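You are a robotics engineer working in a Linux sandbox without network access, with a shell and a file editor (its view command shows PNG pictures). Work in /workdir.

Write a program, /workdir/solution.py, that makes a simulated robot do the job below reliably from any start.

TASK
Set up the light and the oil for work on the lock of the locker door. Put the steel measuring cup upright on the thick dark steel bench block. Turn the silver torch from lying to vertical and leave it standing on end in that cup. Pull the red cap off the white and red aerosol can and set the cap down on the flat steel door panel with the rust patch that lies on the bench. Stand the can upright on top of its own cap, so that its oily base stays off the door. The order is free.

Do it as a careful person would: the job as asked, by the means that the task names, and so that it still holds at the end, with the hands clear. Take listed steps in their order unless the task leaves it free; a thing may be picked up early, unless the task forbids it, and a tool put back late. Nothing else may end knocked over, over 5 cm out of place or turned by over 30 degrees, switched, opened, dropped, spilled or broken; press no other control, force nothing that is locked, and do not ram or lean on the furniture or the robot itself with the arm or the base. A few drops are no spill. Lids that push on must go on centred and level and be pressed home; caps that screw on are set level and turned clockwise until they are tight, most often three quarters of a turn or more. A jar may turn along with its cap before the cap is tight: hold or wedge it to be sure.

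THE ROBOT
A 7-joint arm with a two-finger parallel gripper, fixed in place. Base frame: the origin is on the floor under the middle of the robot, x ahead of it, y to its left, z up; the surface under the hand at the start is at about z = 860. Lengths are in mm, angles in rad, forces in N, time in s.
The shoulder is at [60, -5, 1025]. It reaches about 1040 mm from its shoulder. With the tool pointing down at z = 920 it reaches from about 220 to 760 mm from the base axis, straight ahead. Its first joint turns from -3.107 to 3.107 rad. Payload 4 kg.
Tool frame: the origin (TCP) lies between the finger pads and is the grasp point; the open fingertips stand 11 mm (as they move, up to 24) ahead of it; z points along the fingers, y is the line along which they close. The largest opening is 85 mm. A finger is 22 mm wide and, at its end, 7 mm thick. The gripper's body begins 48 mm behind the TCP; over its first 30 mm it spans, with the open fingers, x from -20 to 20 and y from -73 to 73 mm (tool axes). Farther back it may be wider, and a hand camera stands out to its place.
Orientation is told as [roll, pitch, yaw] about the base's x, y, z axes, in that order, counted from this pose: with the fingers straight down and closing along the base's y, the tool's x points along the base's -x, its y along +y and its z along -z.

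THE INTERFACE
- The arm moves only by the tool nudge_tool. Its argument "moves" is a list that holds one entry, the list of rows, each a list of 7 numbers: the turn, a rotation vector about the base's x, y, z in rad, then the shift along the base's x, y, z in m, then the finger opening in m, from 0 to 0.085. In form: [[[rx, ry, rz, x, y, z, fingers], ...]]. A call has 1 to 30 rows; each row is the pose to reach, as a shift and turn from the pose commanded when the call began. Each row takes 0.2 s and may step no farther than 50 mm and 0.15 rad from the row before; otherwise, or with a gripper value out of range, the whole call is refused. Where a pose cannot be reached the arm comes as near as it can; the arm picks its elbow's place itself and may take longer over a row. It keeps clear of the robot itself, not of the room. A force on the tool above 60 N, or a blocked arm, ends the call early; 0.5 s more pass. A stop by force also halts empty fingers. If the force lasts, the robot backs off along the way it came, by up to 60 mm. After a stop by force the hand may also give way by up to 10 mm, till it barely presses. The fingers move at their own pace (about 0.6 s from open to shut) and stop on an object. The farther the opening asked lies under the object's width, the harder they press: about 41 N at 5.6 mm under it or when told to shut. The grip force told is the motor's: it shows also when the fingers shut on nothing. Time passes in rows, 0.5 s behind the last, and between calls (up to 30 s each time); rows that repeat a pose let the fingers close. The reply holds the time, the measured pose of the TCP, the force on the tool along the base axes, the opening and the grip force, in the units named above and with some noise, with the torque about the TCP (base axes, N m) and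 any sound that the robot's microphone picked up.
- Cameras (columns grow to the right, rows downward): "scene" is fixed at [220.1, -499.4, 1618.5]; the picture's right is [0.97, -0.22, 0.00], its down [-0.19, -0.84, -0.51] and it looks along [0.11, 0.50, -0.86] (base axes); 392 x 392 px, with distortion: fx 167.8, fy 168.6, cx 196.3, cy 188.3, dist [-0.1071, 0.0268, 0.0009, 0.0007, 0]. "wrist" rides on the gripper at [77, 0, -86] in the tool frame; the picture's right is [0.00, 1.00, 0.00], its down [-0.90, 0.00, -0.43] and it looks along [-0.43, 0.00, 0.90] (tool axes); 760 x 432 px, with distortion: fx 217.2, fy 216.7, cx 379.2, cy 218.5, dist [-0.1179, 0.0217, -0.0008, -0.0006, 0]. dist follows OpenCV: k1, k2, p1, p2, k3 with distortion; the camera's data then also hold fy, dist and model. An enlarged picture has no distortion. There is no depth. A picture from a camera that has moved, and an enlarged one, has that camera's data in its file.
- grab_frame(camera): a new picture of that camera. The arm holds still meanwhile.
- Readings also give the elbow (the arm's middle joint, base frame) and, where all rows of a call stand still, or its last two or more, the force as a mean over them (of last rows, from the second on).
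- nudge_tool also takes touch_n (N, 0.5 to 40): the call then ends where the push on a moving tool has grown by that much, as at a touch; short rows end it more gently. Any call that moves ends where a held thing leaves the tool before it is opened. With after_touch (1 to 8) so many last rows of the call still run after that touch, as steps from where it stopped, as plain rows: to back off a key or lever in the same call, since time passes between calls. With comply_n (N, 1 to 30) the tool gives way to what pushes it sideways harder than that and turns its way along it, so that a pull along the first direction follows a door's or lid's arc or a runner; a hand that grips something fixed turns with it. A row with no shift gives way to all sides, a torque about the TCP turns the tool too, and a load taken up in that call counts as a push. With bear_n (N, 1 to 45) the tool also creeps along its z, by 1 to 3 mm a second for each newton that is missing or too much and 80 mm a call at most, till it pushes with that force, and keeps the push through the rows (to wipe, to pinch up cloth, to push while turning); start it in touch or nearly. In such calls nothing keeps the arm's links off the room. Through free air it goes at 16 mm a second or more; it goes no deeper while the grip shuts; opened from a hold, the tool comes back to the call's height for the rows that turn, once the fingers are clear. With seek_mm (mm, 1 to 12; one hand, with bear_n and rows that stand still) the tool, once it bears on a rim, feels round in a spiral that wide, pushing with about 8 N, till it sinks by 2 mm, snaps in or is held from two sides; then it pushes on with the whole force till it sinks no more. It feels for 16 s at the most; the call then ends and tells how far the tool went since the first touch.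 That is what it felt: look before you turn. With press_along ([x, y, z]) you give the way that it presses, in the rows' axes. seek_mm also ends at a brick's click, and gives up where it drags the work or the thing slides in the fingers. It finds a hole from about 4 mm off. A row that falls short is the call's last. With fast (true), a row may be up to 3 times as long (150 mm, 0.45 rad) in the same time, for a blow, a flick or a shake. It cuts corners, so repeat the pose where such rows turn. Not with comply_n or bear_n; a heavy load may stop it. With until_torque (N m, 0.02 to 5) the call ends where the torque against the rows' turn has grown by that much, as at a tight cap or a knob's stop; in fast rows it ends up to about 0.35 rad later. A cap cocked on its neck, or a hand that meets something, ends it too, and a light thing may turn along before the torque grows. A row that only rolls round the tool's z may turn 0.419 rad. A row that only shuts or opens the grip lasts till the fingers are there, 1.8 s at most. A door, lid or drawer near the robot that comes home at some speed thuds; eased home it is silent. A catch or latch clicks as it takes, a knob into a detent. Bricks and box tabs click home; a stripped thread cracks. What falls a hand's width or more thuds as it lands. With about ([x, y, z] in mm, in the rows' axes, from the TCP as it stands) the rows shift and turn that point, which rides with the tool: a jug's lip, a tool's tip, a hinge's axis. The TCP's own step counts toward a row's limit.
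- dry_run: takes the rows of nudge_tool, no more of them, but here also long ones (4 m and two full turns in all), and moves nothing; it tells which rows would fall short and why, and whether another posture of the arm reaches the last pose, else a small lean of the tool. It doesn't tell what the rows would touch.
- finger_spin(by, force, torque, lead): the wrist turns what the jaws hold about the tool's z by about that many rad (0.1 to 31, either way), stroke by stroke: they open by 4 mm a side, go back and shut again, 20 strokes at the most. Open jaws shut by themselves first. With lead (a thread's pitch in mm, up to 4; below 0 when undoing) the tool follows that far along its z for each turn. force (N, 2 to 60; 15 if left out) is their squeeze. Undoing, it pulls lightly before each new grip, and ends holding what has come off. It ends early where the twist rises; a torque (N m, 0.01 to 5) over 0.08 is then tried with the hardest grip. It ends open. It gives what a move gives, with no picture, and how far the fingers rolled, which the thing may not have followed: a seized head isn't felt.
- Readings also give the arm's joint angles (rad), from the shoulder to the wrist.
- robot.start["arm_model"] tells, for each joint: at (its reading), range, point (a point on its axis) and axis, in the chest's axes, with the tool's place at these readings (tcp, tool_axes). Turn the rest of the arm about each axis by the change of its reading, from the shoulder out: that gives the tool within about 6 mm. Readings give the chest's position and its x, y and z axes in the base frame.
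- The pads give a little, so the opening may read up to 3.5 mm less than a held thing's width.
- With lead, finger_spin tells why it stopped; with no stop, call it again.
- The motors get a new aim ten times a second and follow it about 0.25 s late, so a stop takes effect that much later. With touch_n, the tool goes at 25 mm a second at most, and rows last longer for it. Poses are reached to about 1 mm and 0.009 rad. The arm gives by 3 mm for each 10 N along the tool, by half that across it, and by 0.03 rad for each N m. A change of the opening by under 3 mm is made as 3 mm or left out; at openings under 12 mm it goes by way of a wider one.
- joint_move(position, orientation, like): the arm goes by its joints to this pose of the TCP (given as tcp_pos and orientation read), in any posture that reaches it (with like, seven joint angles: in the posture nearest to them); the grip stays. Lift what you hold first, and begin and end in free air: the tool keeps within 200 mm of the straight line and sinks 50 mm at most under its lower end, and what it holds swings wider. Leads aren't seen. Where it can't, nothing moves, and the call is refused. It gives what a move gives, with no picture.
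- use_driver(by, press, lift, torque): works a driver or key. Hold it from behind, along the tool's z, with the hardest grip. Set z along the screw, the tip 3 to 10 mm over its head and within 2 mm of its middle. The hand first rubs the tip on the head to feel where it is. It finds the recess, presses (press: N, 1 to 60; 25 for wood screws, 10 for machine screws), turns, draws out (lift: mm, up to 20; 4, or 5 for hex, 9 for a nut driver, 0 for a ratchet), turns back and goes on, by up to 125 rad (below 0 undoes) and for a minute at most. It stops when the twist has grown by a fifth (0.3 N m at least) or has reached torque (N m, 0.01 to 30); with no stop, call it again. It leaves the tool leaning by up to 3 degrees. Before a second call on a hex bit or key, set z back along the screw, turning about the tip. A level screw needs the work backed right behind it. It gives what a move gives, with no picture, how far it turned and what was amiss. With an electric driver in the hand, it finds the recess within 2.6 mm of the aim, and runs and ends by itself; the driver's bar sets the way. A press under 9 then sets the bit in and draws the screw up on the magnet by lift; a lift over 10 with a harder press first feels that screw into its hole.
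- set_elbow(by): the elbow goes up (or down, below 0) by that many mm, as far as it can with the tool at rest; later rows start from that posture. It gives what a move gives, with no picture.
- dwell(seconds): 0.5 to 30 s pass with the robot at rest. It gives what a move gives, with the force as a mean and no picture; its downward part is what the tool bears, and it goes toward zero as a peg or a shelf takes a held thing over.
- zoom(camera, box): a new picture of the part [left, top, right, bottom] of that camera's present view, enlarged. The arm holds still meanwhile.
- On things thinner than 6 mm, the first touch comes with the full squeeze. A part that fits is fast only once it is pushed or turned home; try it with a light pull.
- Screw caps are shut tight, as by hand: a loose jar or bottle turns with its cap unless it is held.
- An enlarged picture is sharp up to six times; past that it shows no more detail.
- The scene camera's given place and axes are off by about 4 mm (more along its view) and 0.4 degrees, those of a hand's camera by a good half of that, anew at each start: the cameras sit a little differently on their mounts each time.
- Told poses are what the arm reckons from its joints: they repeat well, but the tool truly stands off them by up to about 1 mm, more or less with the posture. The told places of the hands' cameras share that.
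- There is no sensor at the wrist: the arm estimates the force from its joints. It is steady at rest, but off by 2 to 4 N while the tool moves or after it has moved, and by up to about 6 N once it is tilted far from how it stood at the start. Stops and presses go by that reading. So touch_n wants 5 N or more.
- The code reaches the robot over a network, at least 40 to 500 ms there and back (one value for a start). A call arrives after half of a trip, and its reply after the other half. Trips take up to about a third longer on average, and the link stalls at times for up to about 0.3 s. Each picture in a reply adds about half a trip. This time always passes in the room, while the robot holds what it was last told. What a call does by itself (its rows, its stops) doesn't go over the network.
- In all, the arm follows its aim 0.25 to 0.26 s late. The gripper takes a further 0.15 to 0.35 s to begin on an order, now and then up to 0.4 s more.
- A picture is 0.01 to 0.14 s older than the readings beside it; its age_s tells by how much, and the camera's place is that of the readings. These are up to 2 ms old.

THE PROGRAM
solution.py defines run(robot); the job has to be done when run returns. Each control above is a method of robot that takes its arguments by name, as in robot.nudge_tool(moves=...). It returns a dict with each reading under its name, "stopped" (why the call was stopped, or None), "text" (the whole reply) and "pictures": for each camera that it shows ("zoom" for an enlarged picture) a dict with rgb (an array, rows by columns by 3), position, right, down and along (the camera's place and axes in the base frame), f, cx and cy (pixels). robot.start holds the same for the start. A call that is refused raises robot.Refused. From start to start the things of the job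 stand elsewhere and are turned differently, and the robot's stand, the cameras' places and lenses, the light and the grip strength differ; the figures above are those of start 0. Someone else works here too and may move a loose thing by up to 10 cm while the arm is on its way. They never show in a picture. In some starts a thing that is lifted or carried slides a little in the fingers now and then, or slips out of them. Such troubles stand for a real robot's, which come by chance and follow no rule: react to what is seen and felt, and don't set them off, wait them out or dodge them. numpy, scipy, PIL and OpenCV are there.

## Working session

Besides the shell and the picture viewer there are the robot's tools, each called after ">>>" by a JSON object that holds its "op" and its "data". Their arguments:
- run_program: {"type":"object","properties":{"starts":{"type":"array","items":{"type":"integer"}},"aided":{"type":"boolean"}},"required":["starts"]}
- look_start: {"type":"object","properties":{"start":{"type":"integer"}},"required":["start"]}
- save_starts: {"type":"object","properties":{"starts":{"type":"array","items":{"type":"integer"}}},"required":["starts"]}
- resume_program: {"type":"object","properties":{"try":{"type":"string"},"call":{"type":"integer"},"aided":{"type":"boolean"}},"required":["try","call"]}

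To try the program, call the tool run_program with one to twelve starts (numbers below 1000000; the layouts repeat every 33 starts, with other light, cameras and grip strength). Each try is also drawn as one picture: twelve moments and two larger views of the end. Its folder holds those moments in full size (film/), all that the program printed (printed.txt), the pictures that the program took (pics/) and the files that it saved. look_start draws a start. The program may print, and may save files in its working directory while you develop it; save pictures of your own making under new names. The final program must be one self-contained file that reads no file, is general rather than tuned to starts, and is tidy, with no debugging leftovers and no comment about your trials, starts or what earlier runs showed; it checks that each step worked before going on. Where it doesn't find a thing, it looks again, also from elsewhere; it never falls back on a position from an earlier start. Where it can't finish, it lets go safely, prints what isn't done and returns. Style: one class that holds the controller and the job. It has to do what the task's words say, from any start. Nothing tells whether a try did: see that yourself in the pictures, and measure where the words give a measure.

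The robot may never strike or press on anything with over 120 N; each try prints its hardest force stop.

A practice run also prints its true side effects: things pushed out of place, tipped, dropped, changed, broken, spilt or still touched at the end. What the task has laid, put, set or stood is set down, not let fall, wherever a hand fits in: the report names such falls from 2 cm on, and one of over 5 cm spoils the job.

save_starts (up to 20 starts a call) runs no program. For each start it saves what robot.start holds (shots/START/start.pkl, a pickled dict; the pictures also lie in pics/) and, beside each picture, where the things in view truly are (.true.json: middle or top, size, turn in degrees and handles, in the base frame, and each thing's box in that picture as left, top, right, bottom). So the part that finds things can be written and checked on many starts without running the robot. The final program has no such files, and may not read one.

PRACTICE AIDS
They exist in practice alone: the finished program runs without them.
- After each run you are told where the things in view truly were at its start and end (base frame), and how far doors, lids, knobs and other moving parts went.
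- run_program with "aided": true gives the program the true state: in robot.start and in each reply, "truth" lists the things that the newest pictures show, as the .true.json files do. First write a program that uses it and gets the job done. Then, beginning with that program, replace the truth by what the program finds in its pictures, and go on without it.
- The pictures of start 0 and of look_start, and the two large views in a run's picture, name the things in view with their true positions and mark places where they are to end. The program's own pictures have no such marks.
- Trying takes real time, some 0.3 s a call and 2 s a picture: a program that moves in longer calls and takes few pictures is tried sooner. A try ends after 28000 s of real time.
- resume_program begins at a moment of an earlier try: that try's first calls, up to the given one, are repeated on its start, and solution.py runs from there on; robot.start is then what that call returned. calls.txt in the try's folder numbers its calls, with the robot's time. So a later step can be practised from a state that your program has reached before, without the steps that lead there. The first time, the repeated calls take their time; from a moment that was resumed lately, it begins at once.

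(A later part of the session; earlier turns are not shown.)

>>> {"op": "run_program", "data": {"starts": [1003,1004,1005,1006,1007,1009,1010,1012,1015,1017,1020,1025]}}

```text
start 1003: the program ran to its end; ended at 190 s after 115 calls; force stops 0; side effects: none; picture: runs/034_start1003/film.png
truly, at the start (base frame, mm): measuring cup middle [562.0, 192.0, 886.0], turned -90.0 degrees; steel bench block middle [121.0, 568.0, 885.0], turned 86.0 degrees; torch middle [689.0, -37.0, 882.0], turned 53.0 degrees; penetrating oil can middle [378.0, 261.0, 941.0], turned 25.0 degrees; locker box door panel middle [466.0, 574.0, 870.0], turned -47.0 degrees; lid middle [378.0, 261.0, 1013.0], turned 25.0 degrees
truly, at the end (base frame, mm): measuring cup middle [136.0, 608.0, 936.0], turned 69.0 degrees; steel bench block middle [121.0, 568.0, 885.0], turned 86.0 degrees; torch middle [125.0, 567.0, 997.0], turned 148.0 degrees; penetrating oil can middle [492.0, 547.0, 1006.0], turned 77.0 degrees; locker box door panel middle [466.0, 574.0, 870.0], turned -47.0 degrees; lid middle [491.0, 547.0, 903.0], turned 21.0 degrees; locker box door stop middle [619.0, 630.0, 985.0], turned to 40.0 degrees (shut -45.0, open 60.0); left fixing tab middle [709.0, 666.0, 1125.0], turned to 50.0 degrees (shut 0.0, open 60.0); spare locker key middle [562.0, 371.0, 862.0], turned 25.0 degrees; locker box hinge middle [805.0, 444.0, 985.0], turned to 0.0 degrees (shut 0.0, open 95.0); screw tray middle [661.0, 308.0, 869.0], turned -45.0 degrees; right fixing tab middle [871.0, 504.0, 1125.0], turned to 50.0 degrees (shut 0.0, open 60.0); steel locker box middle [805.0, 595.0, 987.0], turned -45.0 degrees; screwdriver middle [787.0, 213.0, 872.0],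 turned 35.0 degrees
truly, parts that move: middle bench drawer slides from 0 (shut) to 320 (open) mm: 0 at the start, 0 to 0 on the way, 0 at the end; left bench drawer slides from 0 (shut) to 320 (open) mm: 0 at the start, 0 to 0 on the way, 0 at the end; locker box door stop turns from -45 (shut) to 60 (open) degrees: 40 at the start, 40 to 40 on the way, 40 at the end; left fixing tab turns from 0 (shut) to 60 (open) degrees: 50 at the start, 50 to 50 on the way, 50 at the end; locker box hinge turns from 0 (shut) to 95 (open) degrees: 0 at the start, 0 to 0 on the way, 0 at the end; locker box door lock barrel turns from 0 (shut) to 360 (open) degrees: -0 at the start, -0 to -0 on the way, -0 at the end; right fixing tab turns from 0 (shut) to 60 (open) degrees: 50 at the start, 50 to 50 on the way, 50 at the end; right bench drawer slides from 0 (shut) to 320 (open) mm: 0 at the start, 0 to 0 on the way, 0 at the end

start 1004: the program ran to its end; ended at 168 s after 108 calls; force stops 0; side effects: none; picture: runs/034_start1004/film.png
truly, at the start (base frame, mm): measuring cup middle [593.0, 157.0, 886.0], turned -57.0 degrees; steel bench block middle [269.0, 327.0, 885.0], turned -124.0 degrees; torch middle [798.0, -141.0, 882.0], turned 123.0 degrees; penetrating oil can middle [344.0, 204.0, 941.0], turned -23.0 degrees; locker box door panel middle [466.0, 574.0, 870.0], turned -47.0 degrees; lid middle [344.0, 204.0, 1013.0], turned -23.0 degrees
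truly, at the end (base frame, mm): measuring cup middle [307.0, 346.0, 936.0], turned 28.0 degrees; steel bench block middle [269.0, 327.0, 885.0], turned -124.0 degrees; torch middle [271.0, 326.0, 997.0], turned 139.0 degrees; penetrating oil can middle [445.0, 557.0, 1006.0], turned -65.0 degrees; locker box door panel middle [466.0, 574.0, 870.0], turned -47.0 degrees; lid middle [445.0, 557.0, 903.0], turned -3.0 degrees; locker box door stop middle [619.0, 630.0, 985.0], turned to 40.0 degrees (shut -45.0, open 60.0); spare locker key middle [562.0, 371.0, 862.0], turned 25.0 degrees; left fixing tab middle [709.0, 666.0, 1125.0], turned to 50.0 degrees (shut 0.0, open 60.0); locker box hinge middle [805.0, 444.0, 985.0], turned to 0.0 degrees (shut 0.0, open 95.0); screw tray middle [661.0, 308.0, 869.0], turned -45.0 degrees; right fixing tab middle [871.0, 504.0, 1125.0], turned to 50.0 degrees (shut 0.0, open 60.0); steel locker box middle [805.0, 595.0, 987.0], turned -45.0 degrees
truly, parts that move: middle bench drawer slides from 0 (shut) to 320 (open) mm: 0 at the start, 0 to 0 on the way, 0 at the end; left bench drawer slides from 0 (shut) to 320 (open) mm: 0 at the start, 0 to 0 on the way, 0 at the end; locker box door stop turns from -45 (shut) to 60 (open) degrees: 40 at the start, 40 to 40 on the way, 40 at the end; left fixing tab turns from 0 (shut) to 60 (open) degrees: 50 at the start, 50 to 50 on the way, 50 at the end; locker box hinge turns from 0 (shut) to 95 (open) degrees: 0 at the start, 0 to 0 on the way, 0 at the end; locker box door lock barrel turns from 0 (shut) to 360 (open) degrees: -0 at the start, -0 to -0 on the way, 0 at the end; right fixing tab turns from 0 (shut) to 60 (open) degrees: 50 at the start, 50 to 50 on the way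, 50 at the end; right bench drawer slides from 0 (shut) to 320 (open) mm: 0 at the start, 0 to 0 on the way, 0 at the end

start 1005: the program ran to its end; ended at 205 s after 135 calls; force stops 0; side effects: none; picture: runs/034_start1005/film.png
truly, at the start (base frame, mm): measuring cup middle [366.0, 184.0, 886.0], turned 129.0 degrees; steel bench block middle [236.0, 352.0, 885.0], turned 145.0 degrees; torch middle [743.0, -20.0, 882.0], turned -139.0 degrees; penetrating oil can middle [448.0, 324.0, 941.0], turned 113.0 degrees; locker box door panel middle [430.0, 610.0, 870.0], turned -47.0 degrees; lid middle [448.0, 324.0, 1013.0], turned 113.0 degrees
truly, at the end (base frame, mm): measuring cup middle [239.0, 397.0, 936.0], turned 88.0 degrees; steel bench block middle [236.0, 352.0, 885.0], turned 145.0 degrees; torch middle [238.0, 353.0, 997.0], turned 140.0 degrees; penetrating oil can middle [412.0, 589.0, 1006.0], turned 161.0 degrees; locker box door panel middle [430.0, 610.0, 870.0], turned -47.0 degrees; lid middle [411.0, 590.0, 903.0], turned 131.0 degrees; locker box door stop middle [583.0, 665.0, 985.0], turned to 40.0 degrees (shut -45.0, open 60.0); spare locker key middle [527.0, 407.0, 862.0], turned 25.0 degrees; left fixing tab middle [673.0, 702.0, 1125.0], turned to 50.0 degrees (shut 0.0, open 60.0); locker box hinge middle [770.0, 480.0, 985.0], turned to 0.0 degrees (shut 0.0, open 95.0); screw tray middle [626.0, 343.0, 869.0], turned -45.0 degrees; right fixing tab middle [836.0, 539.0, 1125.0], turned to 50.0 degrees (shut 0.0, open 60.0); steel locker box middle [769.0, 631.0, 987.0], turned -45.0 degrees
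truly, parts that move: locker box hinge turns from 0 (shut) to 95 (open) degrees: 0 at the start, 0 to 0 on the way, 0 at the end; locker box door stop turns from -45 (shut) to 60 (open) degrees: 40 at the start, 40 to 40 on the way, 40 at the end; left fixing tab turns from 0 (shut) to 60 (open) degrees: 50 at the start, 50 to 50 on the way, 50 at the end; right fixing tab turns from 0 (shut) to 60 (open) degrees: 50 at the start, 50 to 50 on the way, 50 at the end; locker box door lock barrel turns from 0 (shut) to 360 (open) degrees: -0 at the start, -0 to -0 on the way, 0 at the end; left bench drawer slides from 0 (shut) to 320 (open) mm: 0 at the start, 0 to 0 on the way, 0 at the end; bent end of the strip turns from 0 (shut) to 60 (open) degrees: 35 at the start, 35 to 35 on the way, 35 at the end; right bench drawer slides from 0 (shut) to 320 (open) mm: 0 at the start, 0 to 0 on the way, 0 at the end
move: the torch has left the fingers

start 1006: the program ran to its end; ended at 229 s after 143 calls; force stops 0; side effects: none; picture: runs/034_start1006/film.png
truly, at the start (base frame, mm): measuring cup middle [522.0, 175.0, 886.0], turned 43.0 degrees; steel bench block middle [203.0, 452.0, 885.0], turned -29.0 degrees; torch middle [703.0, 43.0, 882.0], turned -31.0 degrees; penetrating oil can middle [365.0, 232.0, 941.0], turned 0.0 degrees; locker box door panel middle [430.0, 610.0, 870.0], turned -47.0 degrees; lid middle [365.0, 232.0, 1013.0], turned 0.0 degrees
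truly, at the end (base frame, mm): measuring cup middle [205.0, 493.0, 936.0], turned 87.0 degrees; steel bench block middle [203.0, 452.0, 885.0], turned -29.0 degrees; torch middle [203.0, 451.0, 997.0], turned 151.0 degrees; penetrating oil can middle [410.0, 590.0, 1006.0], turned 77.0 degrees; locker box door panel middle [430.0, 610.0, 870.0], turned -47.0 degrees; lid middle [409.0, 591.0, 903.0], turned 33.0 degrees; locker box door stop middle [583.0, 665.0, 985.0], turned to 40.0 degrees (shut -45.0, open 60.0); spare locker key middle [527.0, 407.0, 862.0], turned 25.0 degrees; left fixing tab middle [673.0, 702.0, 1125.0], turned to 50.0 degrees (shut 0.0, open 60.0); locker box hinge middle [770.0, 480.0, 985.0], turned to 0.0 degrees (shut 0.0, open 95.0); screw tray middle [626.0, 343.0, 869.0], turned -45.0 degrees; steel locker box middle [769.0, 631.0, 987.0], turned -45.0 degrees
truly, parts that move: middle bench drawer slides from 0 (shut) to 320 (open) mm: 0 at the start, 0 to 0 on the way, 0 at the end; left bench drawer slides from 0 (shut) to 320 (open) mm: 0 at the start, 0 to 0 on the way, 0 at the end; locker box door stop turns from -45 (shut) to 60 (open) degrees: 40 at the start, 40 to 40 on the way, 40 at the end; left fixing tab turns from 0 (shut) to 60 (open) degrees: 50 at the start, 50 to 50 on the way, 50 at the end; locker box hinge turns from 0 (shut) to 95 (open) degrees: 0 at the start, 0 to 0 on the way, 0 at the end; locker box door lock barrel turns from 0 (shut) to 360 (open) degrees: -0 at the start, -0 to -0 on the way, -0 at the end; right bench drawer slides from 0 (shut) to 320 (open) mm: 0 at the start, 0 to 0 on the way, 0 at the end
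move: the can has left the fingers

start 1007: the program ran to its end; ended at 195 s after 118 calls; force stops 0; side effects: none; picture: runs/034_start1007/film.png
truly, at the start (base frame, mm): measuring cup middle [517.0, 97.0, 886.0], turned 77.0 degrees; steel bench block middle [121.0, 441.0, 885.0], turned -38.0 degrees; torch middle [744.0, -203.0, 882.0], turned -176.0 degrees; penetrating oil can middle [361.0, 367.0, 941.0], turned -177.0 degrees; locker box door panel middle [466.0, 504.0, 870.0], turned -47.0 degrees; lid middle [361.0, 367.0, 1013.0], turned -177.0 degrees
truly, at the end (base frame, mm): measuring cup middle [115.0, 483.0, 936.0], turned 97.0 degrees; steel bench block middle [121.0, 441.0, 885.0], turned -38.0 degrees; torch middle [121.0, 440.0, 997.0], turned 165.0 degrees; penetrating oil can middle [466.0, 502.0, 1006.0], turned 157.0 degrees; locker box door panel middle [466.0, 504.0, 870.0], turned -47.0 degrees; lid middle [466.0, 502.0, 903.0], turned 171.0 degrees; locker box door stop middle [619.0, 559.0, 985.0], turned to 40.0 degrees (shut -45.0, open 60.0); left fixing tab middle [709.0, 596.0, 1125.0], turned to 50.0 degrees (shut 0.0, open 60.0); spare locker key middle [562.0, 301.0, 862.0], turned 25.0 degrees; locker box hinge middle [805.0, 374.0, 985.0], turned to 0.0 degrees (shut 0.0, open 95.0); screw tray middle [661.0, 237.0, 869.0], turned -45.0 degrees; right fixing tab middle [871.0, 433.0, 1125.0], turned to 50.0 degrees (shut 0.0, open 60.0); steel locker box middle [804.0, 525.0, 987.0], turned -45.0 degrees
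truly, parts that move: locker box door stop turns from -45 (shut) to 60 (open) degrees: 40 at the start, 40 to 40 on the way, 40 at the end; left fixing tab turns from 0 (shut) to 60 (open) degrees: 50 at the start, 50 to 50 on the way, 50 at the end; locker box door lock barrel turns from 0 (shut) to 360 (open) degrees: -0 at the start, -0 to -0 on the way, 0 at the end; locker box hinge turns from 0 (shut) to 95 (open) degrees: 0 at the start, 0 to 0 on the way, 0 at the end; right fixing tab turns from 0 (shut) to 60 (open) degrees: 50 at the start, 50 to 50 on the way, 50 at the end; vice jaw slides from 0 (shut) to 80 (open) mm: 0 at the start, 0 to 0 on the way, 0 at the end
move: there is no grip for the torch

start 1009: the program ran to its end; ended at 314 s after 164 calls; force stops 0; side effects: thinning cup tipped; picture: runs/034_start1009/film.png
truly, at the start (base frame, mm): measuring cup middle [393.0, 121.0, 886.0], turned 61.0 degrees; steel bench block middle [125.0, 385.0, 885.0], turned 161.0 degrees; torch middle [677.0, -163.0, 882.0], turned -10.0 degrees; penetrating oil can middle [360.0, 317.0, 941.0], turned -151.0 degrees; locker box door panel middle [395.0, 574.0, 870.0], turned -47.0 degrees; lid middle [360.0, 317.0, 1013.0], turned -151.0 degrees; spare locker key middle [491.0, 371.0, 862.0], turned 25.0 degrees
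truly, at the end (base frame, mm): measuring cup middle [288.0, 419.0, 887.0], turned 157.0 degrees; steel bench block middle [125.0, 385.0, 885.0], turned 161.0 degrees; penetrating oil can middle [392.0, 576.0, 1006.0], turned -129.0 degrees; locker box door panel middle [395.0, 574.0, 870.0], turned -47.0 degrees; lid middle [392.0, 576.0, 903.0], turned -116.0 degrees; locker box door stop middle [548.0, 630.0, 985.0], turned to 40.0 degrees (shut -45.0, open 60.0); left fixing tab middle [638.0, 667.0, 1125.0], turned to 50.0 degrees (shut 0.0, open 60.0); spare locker key middle [491.0, 371.0, 862.0], turned 25.0 degrees; locker box hinge middle [734.0, 445.0, 985.0], turned to 0.0 degrees (shut 0.0, open 95.0); screw tray middle [590.0, 308.0, 869.0], turned -45.0 degrees; right fixing tab middle [801.0, 504.0, 1125.0], turned to 50.0 degrees (shut 0.0, open 60.0); steel locker box middle [734.0, 596.0, 987.0], turned -45.0 degrees
truly, parts that move: locker box door stop turns from -45 (shut) to 60 (open) degrees: 40 at the start, 40 to 40 on the way, 40 at the end; left fixing tab turns from 0 (shut) to 60 (open) degrees: 50 at the start, 50 to 50 on the way, 50 at the end; locker box hinge turns from 0 (shut) to 95 (open) degrees: 0 at the start, 0 to 0 on the way, 0 at the end; locker box door lock barrel turns from 0 (shut) to 360 (open) degrees: -0 at the start, -0 to -0 on the way, 0 at the end; right fixing tab turns from 0 (shut) to 60 (open) degrees: 50 at the start, 50 to 50 on the way, 50 at the end
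move: the cap has left the fingers
move: the can has left the fingers
move: the cup has left the fingers
move: the cup has left the fingers
move: the cup is nowhere to be seen
move: the cup is nowhere to be seen
Not done: the cup does not stand on the block.
Not done: the torch does not stand on the cup.

start 1010: the program ran to its end; ended at 225 s after 135 calls; force stops 0; side effects: none; picture: runs/034_start1010/film.png
truly, at the start (base frame, mm): measuring cup middle [403.0, 167.0, 886.0], turned 103.0 degrees; steel bench block middle [86.0, 532.0, 885.0], turned 35.0 degrees; torch middle [610.0, 67.0, 882.0], turned -28.0 degrees; penetrating oil can middle [297.0, 497.0, 941.0], turned -86.0 degrees; locker box door panel middle [430.0, 610.0, 870.0], turned -47.0 degrees; lid middle [297.0, 497.0, 1013.0], turned -86.0 degrees
truly, at the end (base frame, mm): measuring cup middle [81.0, 573.0, 936.0], turned 101.0 degrees; steel bench block middle [86.0, 532.0, 885.0], turned 35.0 degrees; torch middle [91.0, 535.0, 997.0], turned -135.0 degrees; penetrating oil can middle [411.0, 588.0, 1006.0], turned -106.0 degrees; locker box door panel middle [430.0, 610.0, 870.0], turned -47.0 degrees; lid middle [410.0, 589.0, 903.0], turned -111.0 degrees; locker box door stop middle [583.0, 665.0, 985.0], turned to 40.0 degrees (shut -45.0, open 60.0); spare locker key middle [527.0, 407.0, 862.0], turned 25.0 degrees; left fixing tab middle [673.0, 702.0, 1125.0], turned to 50.0 degrees (shut 0.0, open 60.0); locker box hinge middle [770.0, 480.0, 985.0], turned to 0.0 degrees (shut 0.0, open 95.0); screw tray middle [626.0, 343.0, 869.0], turned -45.0 degrees; right fixing tab middle [836.0, 539.0, 1125.0], turned to 50.0 degrees (shut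 0.0, open 60.0); steel locker box middle [769.0, 631.0, 987.0], turned -45.0 degrees
truly, parts that move: locker box door stop turns from -45 (shut) to 60 (open) degrees: 40 at the start, 40 to 40 on the way, 40 at the end; left bench drawer slides from 0 (shut) to 320 (open) mm: 0 at the start, 0 to 0 on the way, 0 at the end; left fixing tab turns from 0 (shut) to 60 (open) degrees: 50 at the start, 50 to 50 on the way, 50 at the end; locker box door lock barrel turns from 0 (shut) to 360 (open) degrees: -0 at the start, -0 to -0 on the way, -0 at the end; locker box hinge turns from 0 (shut) to 95 (open) degrees: 0 at the start, 0 to 0 on the way, 0 at the end; right fixing tab turns from 0 (shut) to 60 (open) degrees: 50 at the start, 50 to 50 on the way, 50 at the end; bent end of the strip turns from 0 (shut) to 60 (open) degrees: 35 at the start, 35 to 35 on the way, 35 at the end

start 1012: the program ran to its end; ended at 278 s after 154 calls; force stops 0; side effects: none; picture: runs/034_start1012/film.png
truly, at the start (base frame, mm): measuring cup middle [541.0, 78.0, 886.0], turned -112.0 degrees; steel bench block middle [240.0, 315.0, 885.0], turned 112.0 degrees; torch middle [674.0, -64.0, 882.0], turned -33.0 degrees; penetrating oil can middle [413.0, 267.0, 941.0], turned -40.0 degrees; locker box door panel middle [395.0, 574.0, 870.0], turned -47.0 degrees; lid middle [413.0, 267.0, 1013.0], turned -40.0 degrees; spare locker key middle [491.0, 371.0, 862.0], turned 25.0 degrees; screw tray middle [590.0, 308.0, 869.0], turned -45.0 degrees
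truly, at the end (base frame, mm): measuring cup middle [281.0, 325.0, 936.0], turned 15.0 degrees; steel bench block middle [240.0, 315.0, 885.0], turned 112.0 degrees; torch middle [234.0, 320.0, 997.0], turned -38.0 degrees; penetrating oil can middle [396.0, 575.0, 1006.0], turned 19.0 degrees; locker box door panel middle [395.0, 574.0, 870.0], turned -47.0 degrees; lid middle [395.0, 575.0, 903.0], turned -7.0 degrees; locker box door stop middle [548.0, 630.0, 985.0], turned to 40.0 degrees (shut -45.0, open 60.0); left fixing tab middle [638.0, 667.0, 1125.0], turned to 50.0 degrees (shut 0.0, open 60.0); spare locker key middle [491.0, 371.0, 862.0], turned 25.0 degrees; locker box hinge middle [734.0, 445.0, 985.0], turned to 0.0 degrees (shut 0.0, open 95.0); screw tray middle [590.0, 308.0, 869.0], turned -45.0 degrees; right fixing tab middle [801.0, 504.0, 1125.0], turned to 50.0 degrees (shut 0.0, open 60.0); steel locker box middle [734.0, 596.0, 987.0], turned -45.0 degrees
truly, parts that move: locker box hinge turns from 0 (shut) to 95 (open) degrees: 0 at the start, 0 to 0 on the way, 0 at the end; locker box door stop turns from -45 (shut) to 60 (open) degrees: 40 at the start, 40 to 40 on the way, 40 at the end; left fixing tab turns from 0 (shut) to 60 (open) degrees: 50 at the start, 50 to 50 on the way, 50 at the end; locker box door lock barrel turns from 0 (shut) to 360 (open) degrees: -0 at the start, -0 to -0 on the way, 0 at the end; right fixing tab turns from 0 (shut) to 60 (open) degrees: 50 at the start, 50 to 50 on the way, 50 at the end; bent end of the strip turns from 0 (shut) to 60 (open) degrees: 35 at the start, 35 to 35 on the way, 35 at the end; middle bench drawer slides from 0 (shut) to 320 (open) mm: 0 at the start, 0 to 0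 on the way, 0 at the end
move: the cup has left the fingers
move: the torch has left the fingers

start 1015: the program ran to its end; ended at 275 s after 136 calls; force stops 0; side effects: none; picture: runs/034_start1015/film.png
truly, at the start (base frame, mm): measuring cup middle [477.0, 186.0, 886.0], turned 42.0 degrees; steel bench block middle [153.0, 548.0, 885.0], turned -123.0 degrees; torch middle [798.0, -99.0, 882.0], turned -175.0 degrees; penetrating oil can middle [476.0, 381.0, 941.0], turned -154.0 degrees; locker box door panel middle [501.0, 610.0, 870.0], turned -47.0 degrees; lid middle [476.0, 381.0, 1013.0], turned -154.0 degrees
truly, at the end (base frame, mm): measuring cup middle [150.0, 589.0, 936.0], turned 94.0 degrees; steel bench block middle [153.0, 548.0, 885.0], turned -123.0 degrees; torch middle [151.0, 546.0, 997.0], turned 70.0 degrees; penetrating oil can middle [490.0, 546.0, 1006.0], turned -122.0 degrees; locker box door panel middle [501.0, 610.0, 870.0], turned -47.0 degrees; lid middle [486.0, 547.0, 903.0], turned -148.0 degrees; spare locker key middle [597.0, 407.0, 862.0], turned 25.0 degrees; locker box door stop middle [654.0, 665.0, 985.0], turned to 40.0 degrees (shut -45.0, open 60.0); hinge screw middle [686.0, 384.0, 865.0], turned -105.0 degrees; left fixing tab middle [744.0, 702.0, 1125.0], turned to 50.0 degrees (shut 0.0, open 60.0); screw tray middle [696.0, 343.0, 869.0], turned -45.0 degrees; locker box hinge middle [840.0, 480.0, 985.0], turned to 0.0 degrees (shut 0.0, open 95.0); right fixing tab middle [907.0, 540.0, 1125.0], turned to 50.0 degrees (shut 0.0, open 60.0); steel locker box middle [840.0, 631.0, 987.0], turned -45.0 degrees; screwdriver middle [822.0, 249.0, 872.0], turned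 35.0 degrees
truly, parts that move: locker box door stop turns from -45 (shut) to 60 (open) degrees: 40 at the start, 40 to 40 on the way, 40 at the end; locker box hinge turns from 0 (shut) to 95 (open) degrees: 0 at the start, 0 to 0 on the way, 0 at the end; left fixing tab turns from 0 (shut) to 60 (open) degrees: 50 at the start, 50 to 50 on the way, 50 at the end; middle bench drawer slides from 0 (shut) to 320 (open) mm: 0 at the start, 0 to 0 on the way, 0 at the end; locker box door lock barrel turns from 0 (shut) to 360 (open) degrees: -0 at the start, -0 to -0 on the way, 0 at the end; left bench drawer slides from 0 (shut) to 320 (open) mm: 0 at the start, 0 to 0 on the way, 0 at the end; right fixing tab turns from 0 (shut) to 60 (open) degrees: 50 at the start, 50 to 50 on the way, 50 at the end; vice jaw slides from 0 (shut) to 80 (open) mm: 0 at the start, 0 to 0 on the way, 0 at the end

start 1017: the program ran to its end; ended at 174 s after 118 calls; force stops 0; side effects: none; picture: runs/034_start1017/film.png
truly, at the start (base frame, mm): measuring cup middle [362.0, 250.0, 886.0], turned 139.0 degrees; steel bench block middle [56.0, 553.0, 885.0], turned -166.0 degrees; torch middle [643.0, -15.0, 882.0], turned 26.0 degrees; penetrating oil can middle [346.0, 439.0, 941.0], turned -71.0 degrees; locker box door panel middle [430.0, 610.0, 870.0], turned -47.0 degrees; lid middle [346.0, 439.0, 1013.0], turned -71.0 degrees
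truly, at the end (base frame, mm): measuring cup middle [44.0, 594.0, 936.0], turned 104.0 degrees; steel bench block middle [56.0, 553.0, 885.0], turned -166.0 degrees; torch middle [57.0, 553.0, 997.0], turned 157.0 degrees; penetrating oil can middle [411.0, 590.0, 1006.0], turned -107.0 degrees; locker box door panel middle [430.0, 610.0, 870.0], turned -47.0 degrees; lid middle [412.0, 590.0, 903.0], turned -83.0 degrees; locker box door stop middle [583.0, 665.0, 985.0], turned to 40.0 degrees (shut -45.0, open 60.0); spare locker key middle [527.0, 407.0, 862.0], turned 25.0 degrees; left fixing tab middle [673.0, 702.0, 1125.0], turned to 50.0 degrees (shut 0.0, open 60.0); locker box hinge middle [770.0, 480.0, 985.0], turned to 0.0 degrees (shut 0.0, open 95.0); screw tray middle [626.0, 343.0, 869.0], turned -45.0 degrees; right fixing tab middle [836.0, 539.0, 1125.0], turned to 50.0 degrees (shut 0.0, open 60.0); steel locker box middle [769.0, 631.0, 987.0], turned -45.0 degrees
truly, parts that move: locker box door stop turns from -45 (shut) to 60 (open) degrees: 40 at the start, 40 to 40 on the way, 40 at the end; left bench drawer slides from 0 (shut) to 320 (open) mm: 0 at the start, 0 to 0 on the way, 0 at the end; left fixing tab turns from 0 (shut) to 60 (open) degrees: 50 at the start, 50 to 50 on the way, 50 at the end; locker box hinge turns from 0 (shut) to 95 (open) degrees: 0 at the start, 0 to 0 on the way, 0 at the end; locker box door lock barrel turns from 0 (shut) to 360 (open) degrees: -0 at the start, -0 to -0 on the way, 0 at the end; right fixing tab turns from 0 (shut) to 60 (open) degrees: 50 at the start, 50 to 50 on the way, 50 at the end; bent end of the strip turns from 0 (shut) to 60 (open) degrees: 35 at the start, 35 to 35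 on the way, 35 at the end

start 1020: the program ran to its end; ended at 171 s after 106 calls; force stops 0; side effects: none; picture: runs/034_start1020/film.png
truly, at the start (base frame, mm): measuring cup middle [519.0, 135.0, 886.0], turned 134.0 degrees; steel bench block middle [391.0, 371.0, 885.0], turned 96.0 degrees; torch middle [721.0, 59.0, 882.0], turned -134.0 degrees; penetrating oil can middle [590.0, 255.0, 941.0], turned -106.0 degrees; locker box door panel middle [536.0, 574.0, 870.0], turned -47.0 degrees; lid middle [590.0, 255.0, 1013.0], turned -106.0 degrees
truly, at the end (base frame, mm): measuring cup middle [410.0, 409.0, 936.0], turned 62.0 degrees; steel bench block middle [391.0, 371.0, 885.0], turned 96.0 degrees; torch middle [391.0, 371.0, 997.0], turned 115.0 degrees; penetrating oil can middle [529.0, 524.0, 1006.0], turned -65.0 degrees; locker box door panel middle [536.0, 574.0, 870.0], turned -47.0 degrees; lid middle [528.0, 524.0, 903.0], turned -92.0 degrees; spare locker key middle [633.0, 371.0, 862.0], turned 25.0 degrees; locker box door stop middle [689.0, 630.0, 985.0], turned to 40.0 degrees (shut -45.0, open 60.0); hinge screw middle [689.0, 320.0, 865.0], turned -25.0 degrees; hinge screw middle [721.0, 349.0, 865.0], turned -105.0 degrees; screw tray middle [732.0, 308.0, 869.0], turned -45.0 degrees; hinge screw middle [740.0, 322.0, 865.0], turned 55.0 degrees; left fixing tab middle [779.0, 667.0, 1125.0], turned to 50.0 degrees (shut 0.0, open 60.0); locker box hinge middle [876.0, 445.0, 985.0], turned to 0.0 degrees (shut 0.0, open 95.0); right fixing tab middle [942.0, 504.0, 1125.0], turned to 50.0 degrees (shut 0.0, open 60.0); steel locker box middle [875.0, 596.0, 987.0], turned -45.0 degrees
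truly, parts that move: locker box hinge turns from 0 (shut) to 95 (open) degrees: 0 at the start, 0 to 0 on the way, 0 at the end; middle bench drawer slides from 0 (shut) to 320 (open) mm: 0 at the start, 0 to 0 on the way, 0 at the end; locker box door stop turns from -45 (shut) to 60 (open) degrees: 40 at the start, 40 to 40 on the way, 40 at the end; right fixing tab turns from 0 (shut) to 60 (open) degrees: 50 at the start, 50 to 50 on the way, 50 at the end; locker box door lock barrel turns from 0 (shut) to 360 (open) degrees: -0 at the start, -0 to -0 on the way, -0 at the end; left bench drawer slides from 0 (shut) to 320 (open) mm: 0 at the start, 0 to 0 on the way, 0 at the end; left fixing tab turns from 0 (shut) to 60 (open) degrees: 50 at the start, 50 to 50 on the way, 50 at the end; right bench drawer slides from 0 (shut) to 320 (open) mm: 0 at the start, 0 to 0 on the way, 0 at the end

start 1025: the program ran to its end; ended at 239 s after 121 calls; force stops 0; side effects: none; picture: runs/034_start1025/film.png
truly, at the start (base frame, mm): measuring cup middle [511.0, 148.0, 886.0], turned -65.0 degrees; steel bench block middle [124.0, 544.0, 885.0], turned -118.0 degrees; torch middle [794.0, -176.0, 882.0], turned 44.0 degrees; penetrating oil can middle [409.0, 253.0, 941.0], turned -62.0 degrees; locker box door panel middle [466.0, 574.0, 870.0], turned -47.0 degrees; lid middle [409.0, 253.0, 1013.0], turned -62.0 degrees
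truly, at the end (base frame, mm): measuring cup middle [137.0, 583.0, 936.0], turned 72.0 degrees; steel bench block middle [124.0, 544.0, 885.0], turned -118.0 degrees; torch middle [126.0, 542.0, 997.0], turned 149.0 degrees; penetrating oil can middle [490.0, 549.0, 1006.0], turned 1.0 degrees; locker box door panel middle [466.0, 574.0, 870.0], turned -47.0 degrees; lid middle [491.0, 549.0, 903.0], turned -57.0 degrees; locker box door stop middle [619.0, 630.0, 985.0], turned to 40.0 degrees (shut -45.0, open 60.0); left fixing tab middle [709.0, 666.0, 1125.0], turned to 50.0 degrees (shut 0.0, open 60.0); spare locker key middle [562.0, 371.0, 862.0], turned 25.0 degrees; locker box hinge middle [805.0, 444.0, 985.0], turned to 0.0 degrees (shut 0.0, open 95.0); hinge screw middle [619.0, 320.0, 865.0], turned -25.0 degrees; hinge screw middle [651.0, 348.0, 865.0], turned -105.0 degrees; screw tray middle [661.0, 308.0, 869.0], turned -45.0 degrees; right fixing tab middle [871.0, 504.0, 1125.0], turned to 50.0 degrees (shut 0.0, open 60.0); steel locker box middle [805.0, 595.0, 987.0], turned -45.0 degrees; screwdriver middle [787.0, 213.0, 872.0], turned 35.0 degrees
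truly, parts that move: middle bench drawer slides from 0 (shut) to 320 (open) mm: 0 at the start, 0 to 0 on the way, 0 at the end; locker box door stop turns from -45 (shut) to 60 (open) degrees: 40 at the start, 40 to 40 on the way, 40 at the end; left bench drawer slides from 0 (shut) to 320 (open) mm: 0 at the start, 0 to 0 on the way, 0 at the end; locker box hinge turns from 0 (shut) to 95 (open) degrees: 0 at the start, 0 to 0 on the way, 0 at the end; locker box door lock barrel turns from 0 (shut) to 360 (open) degrees: -0 at the start, -0 to -0 on the way, 0 at the end; left fixing tab turns from 0 (shut) to 60 (open) degrees: 50 at the start, 50 to 50 on the way, 50 at the end; right bench drawer slides from 0 (shut) to 320 (open) mm: 0 at the start, 0 to 0 on the way, 0 at the end; vice jaw slides from 0 (shut) to 80 (open) mm: 0 at the start, 0 to 0 on the way, 0 at the end
```

```bash
cd /workdir && cmp core.py solution.py && wc -l solution.py && ls runs | tail -14 && cat runs/034_start1009/printed.txt | tail -30
```

```text
1167 solution.py
033_start30
033_start4
034_start1003
034_start1004
034_start1005
034_start1006
034_start1007
034_start1009
034_start1010
034_start1012
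034_start1015
034_start1017
034_start1020
034_start1025
move: the cap has left the fingers
move: the can has left the fingers
move: the cup has left the fingers
move: the cup has left the fingers
move: the cup is nowhere to be seen
move: the cup is nowhere to be seen
Not done: the cup does not stand on the block.
Not done: the torch does not stand on the cup.
```

View /workdir/runs/034_start1009/film.png

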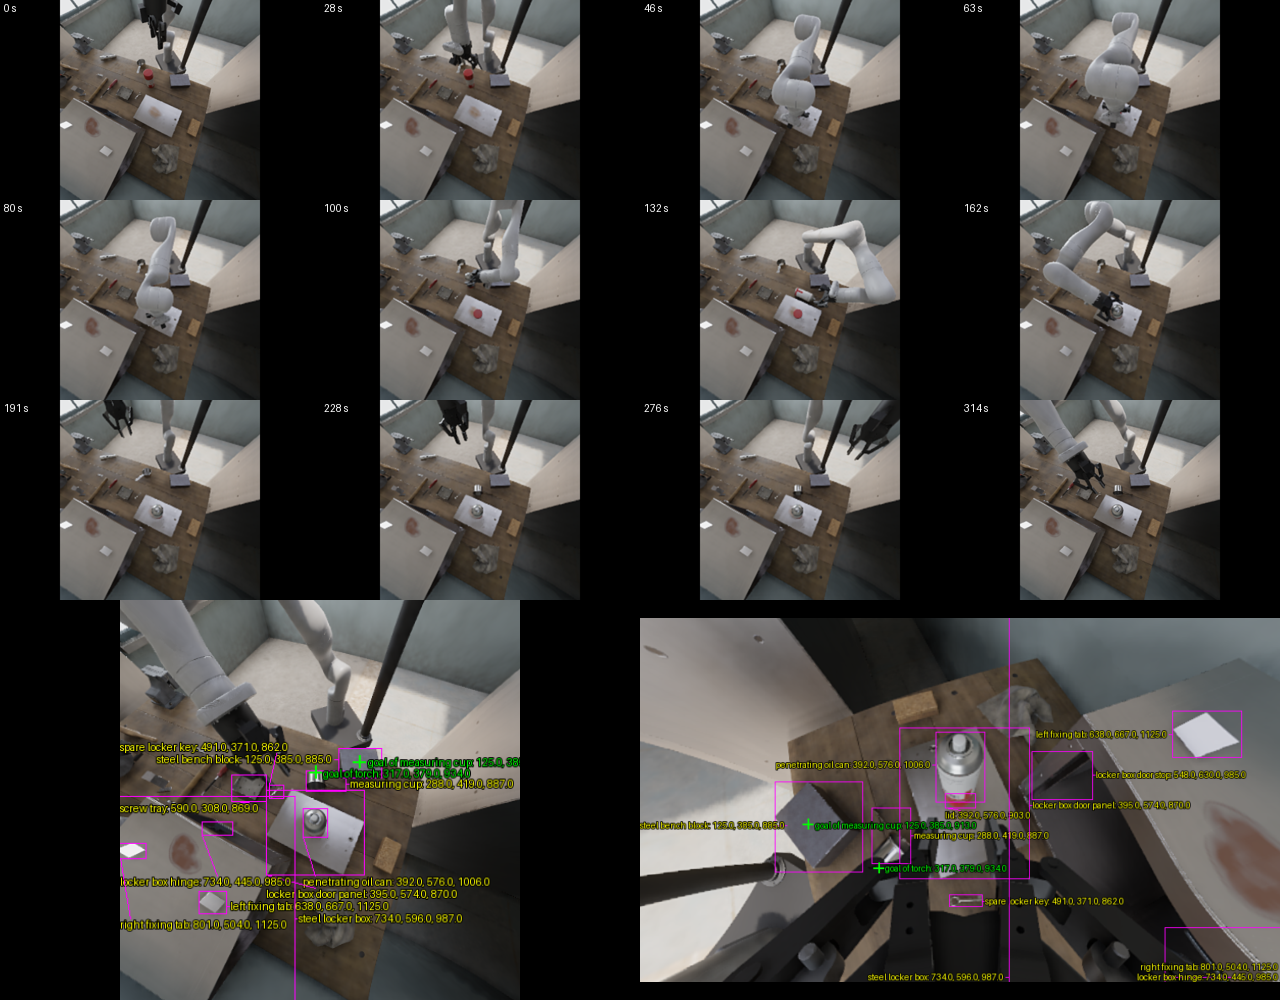

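View /workdir/runs/034_start1012/film.png

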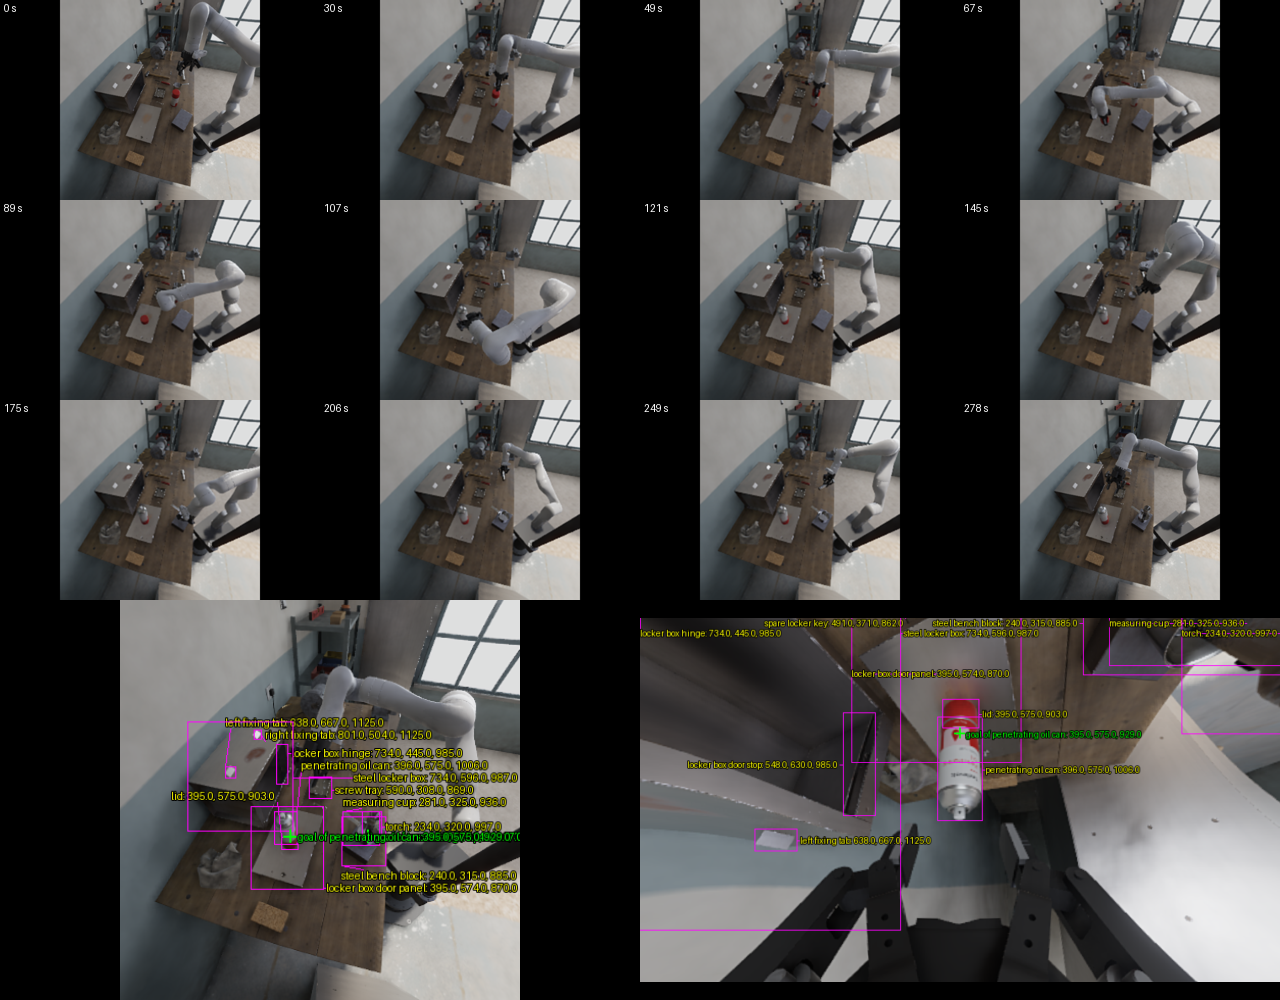

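```bash
cd /workdir && ls runs/034_start1003 runs/034_start1003/film && for s in 1003 1004 1005 1006 1007 1009 1010 1012 1015 1017 1020 1025; do echo "== $s"; cat runs/034_start$s/printed.txt; done
```

```text
runs/034_start1003:
calls.txt
film
film.png
pics
printed.txt
solution.py

runs/034_start1003/film:
00_0s.png
01_14s.png
02_33s.png
03_52s.png
04_68s.png
05_80s.png
06_91s.png
07_109s.png
08_129s.png
09_153s.png
10_170s.png
11_190s.png
== 1003
== 1004
== 1005
move: the torch has left the fingers
== 1006
move: the can has left the fingers
== 1007
move: there is no grip for the torch
== 1009
move: the cap has left the fingers
move: the can has left the fingers
move: the cup has left the fingers
move: the cup has left the fingers
move: the cup is nowhere to be seen
move: the cup is nowhere to be seen
Not done: the cup does not stand on the block.
Not done: the torch does not stand on the cup.
== 1010
== 1012
move: the cup has left the fingers
move: the torch has left the fingers
== 1015
== 1017
== 1020
== 1025
```

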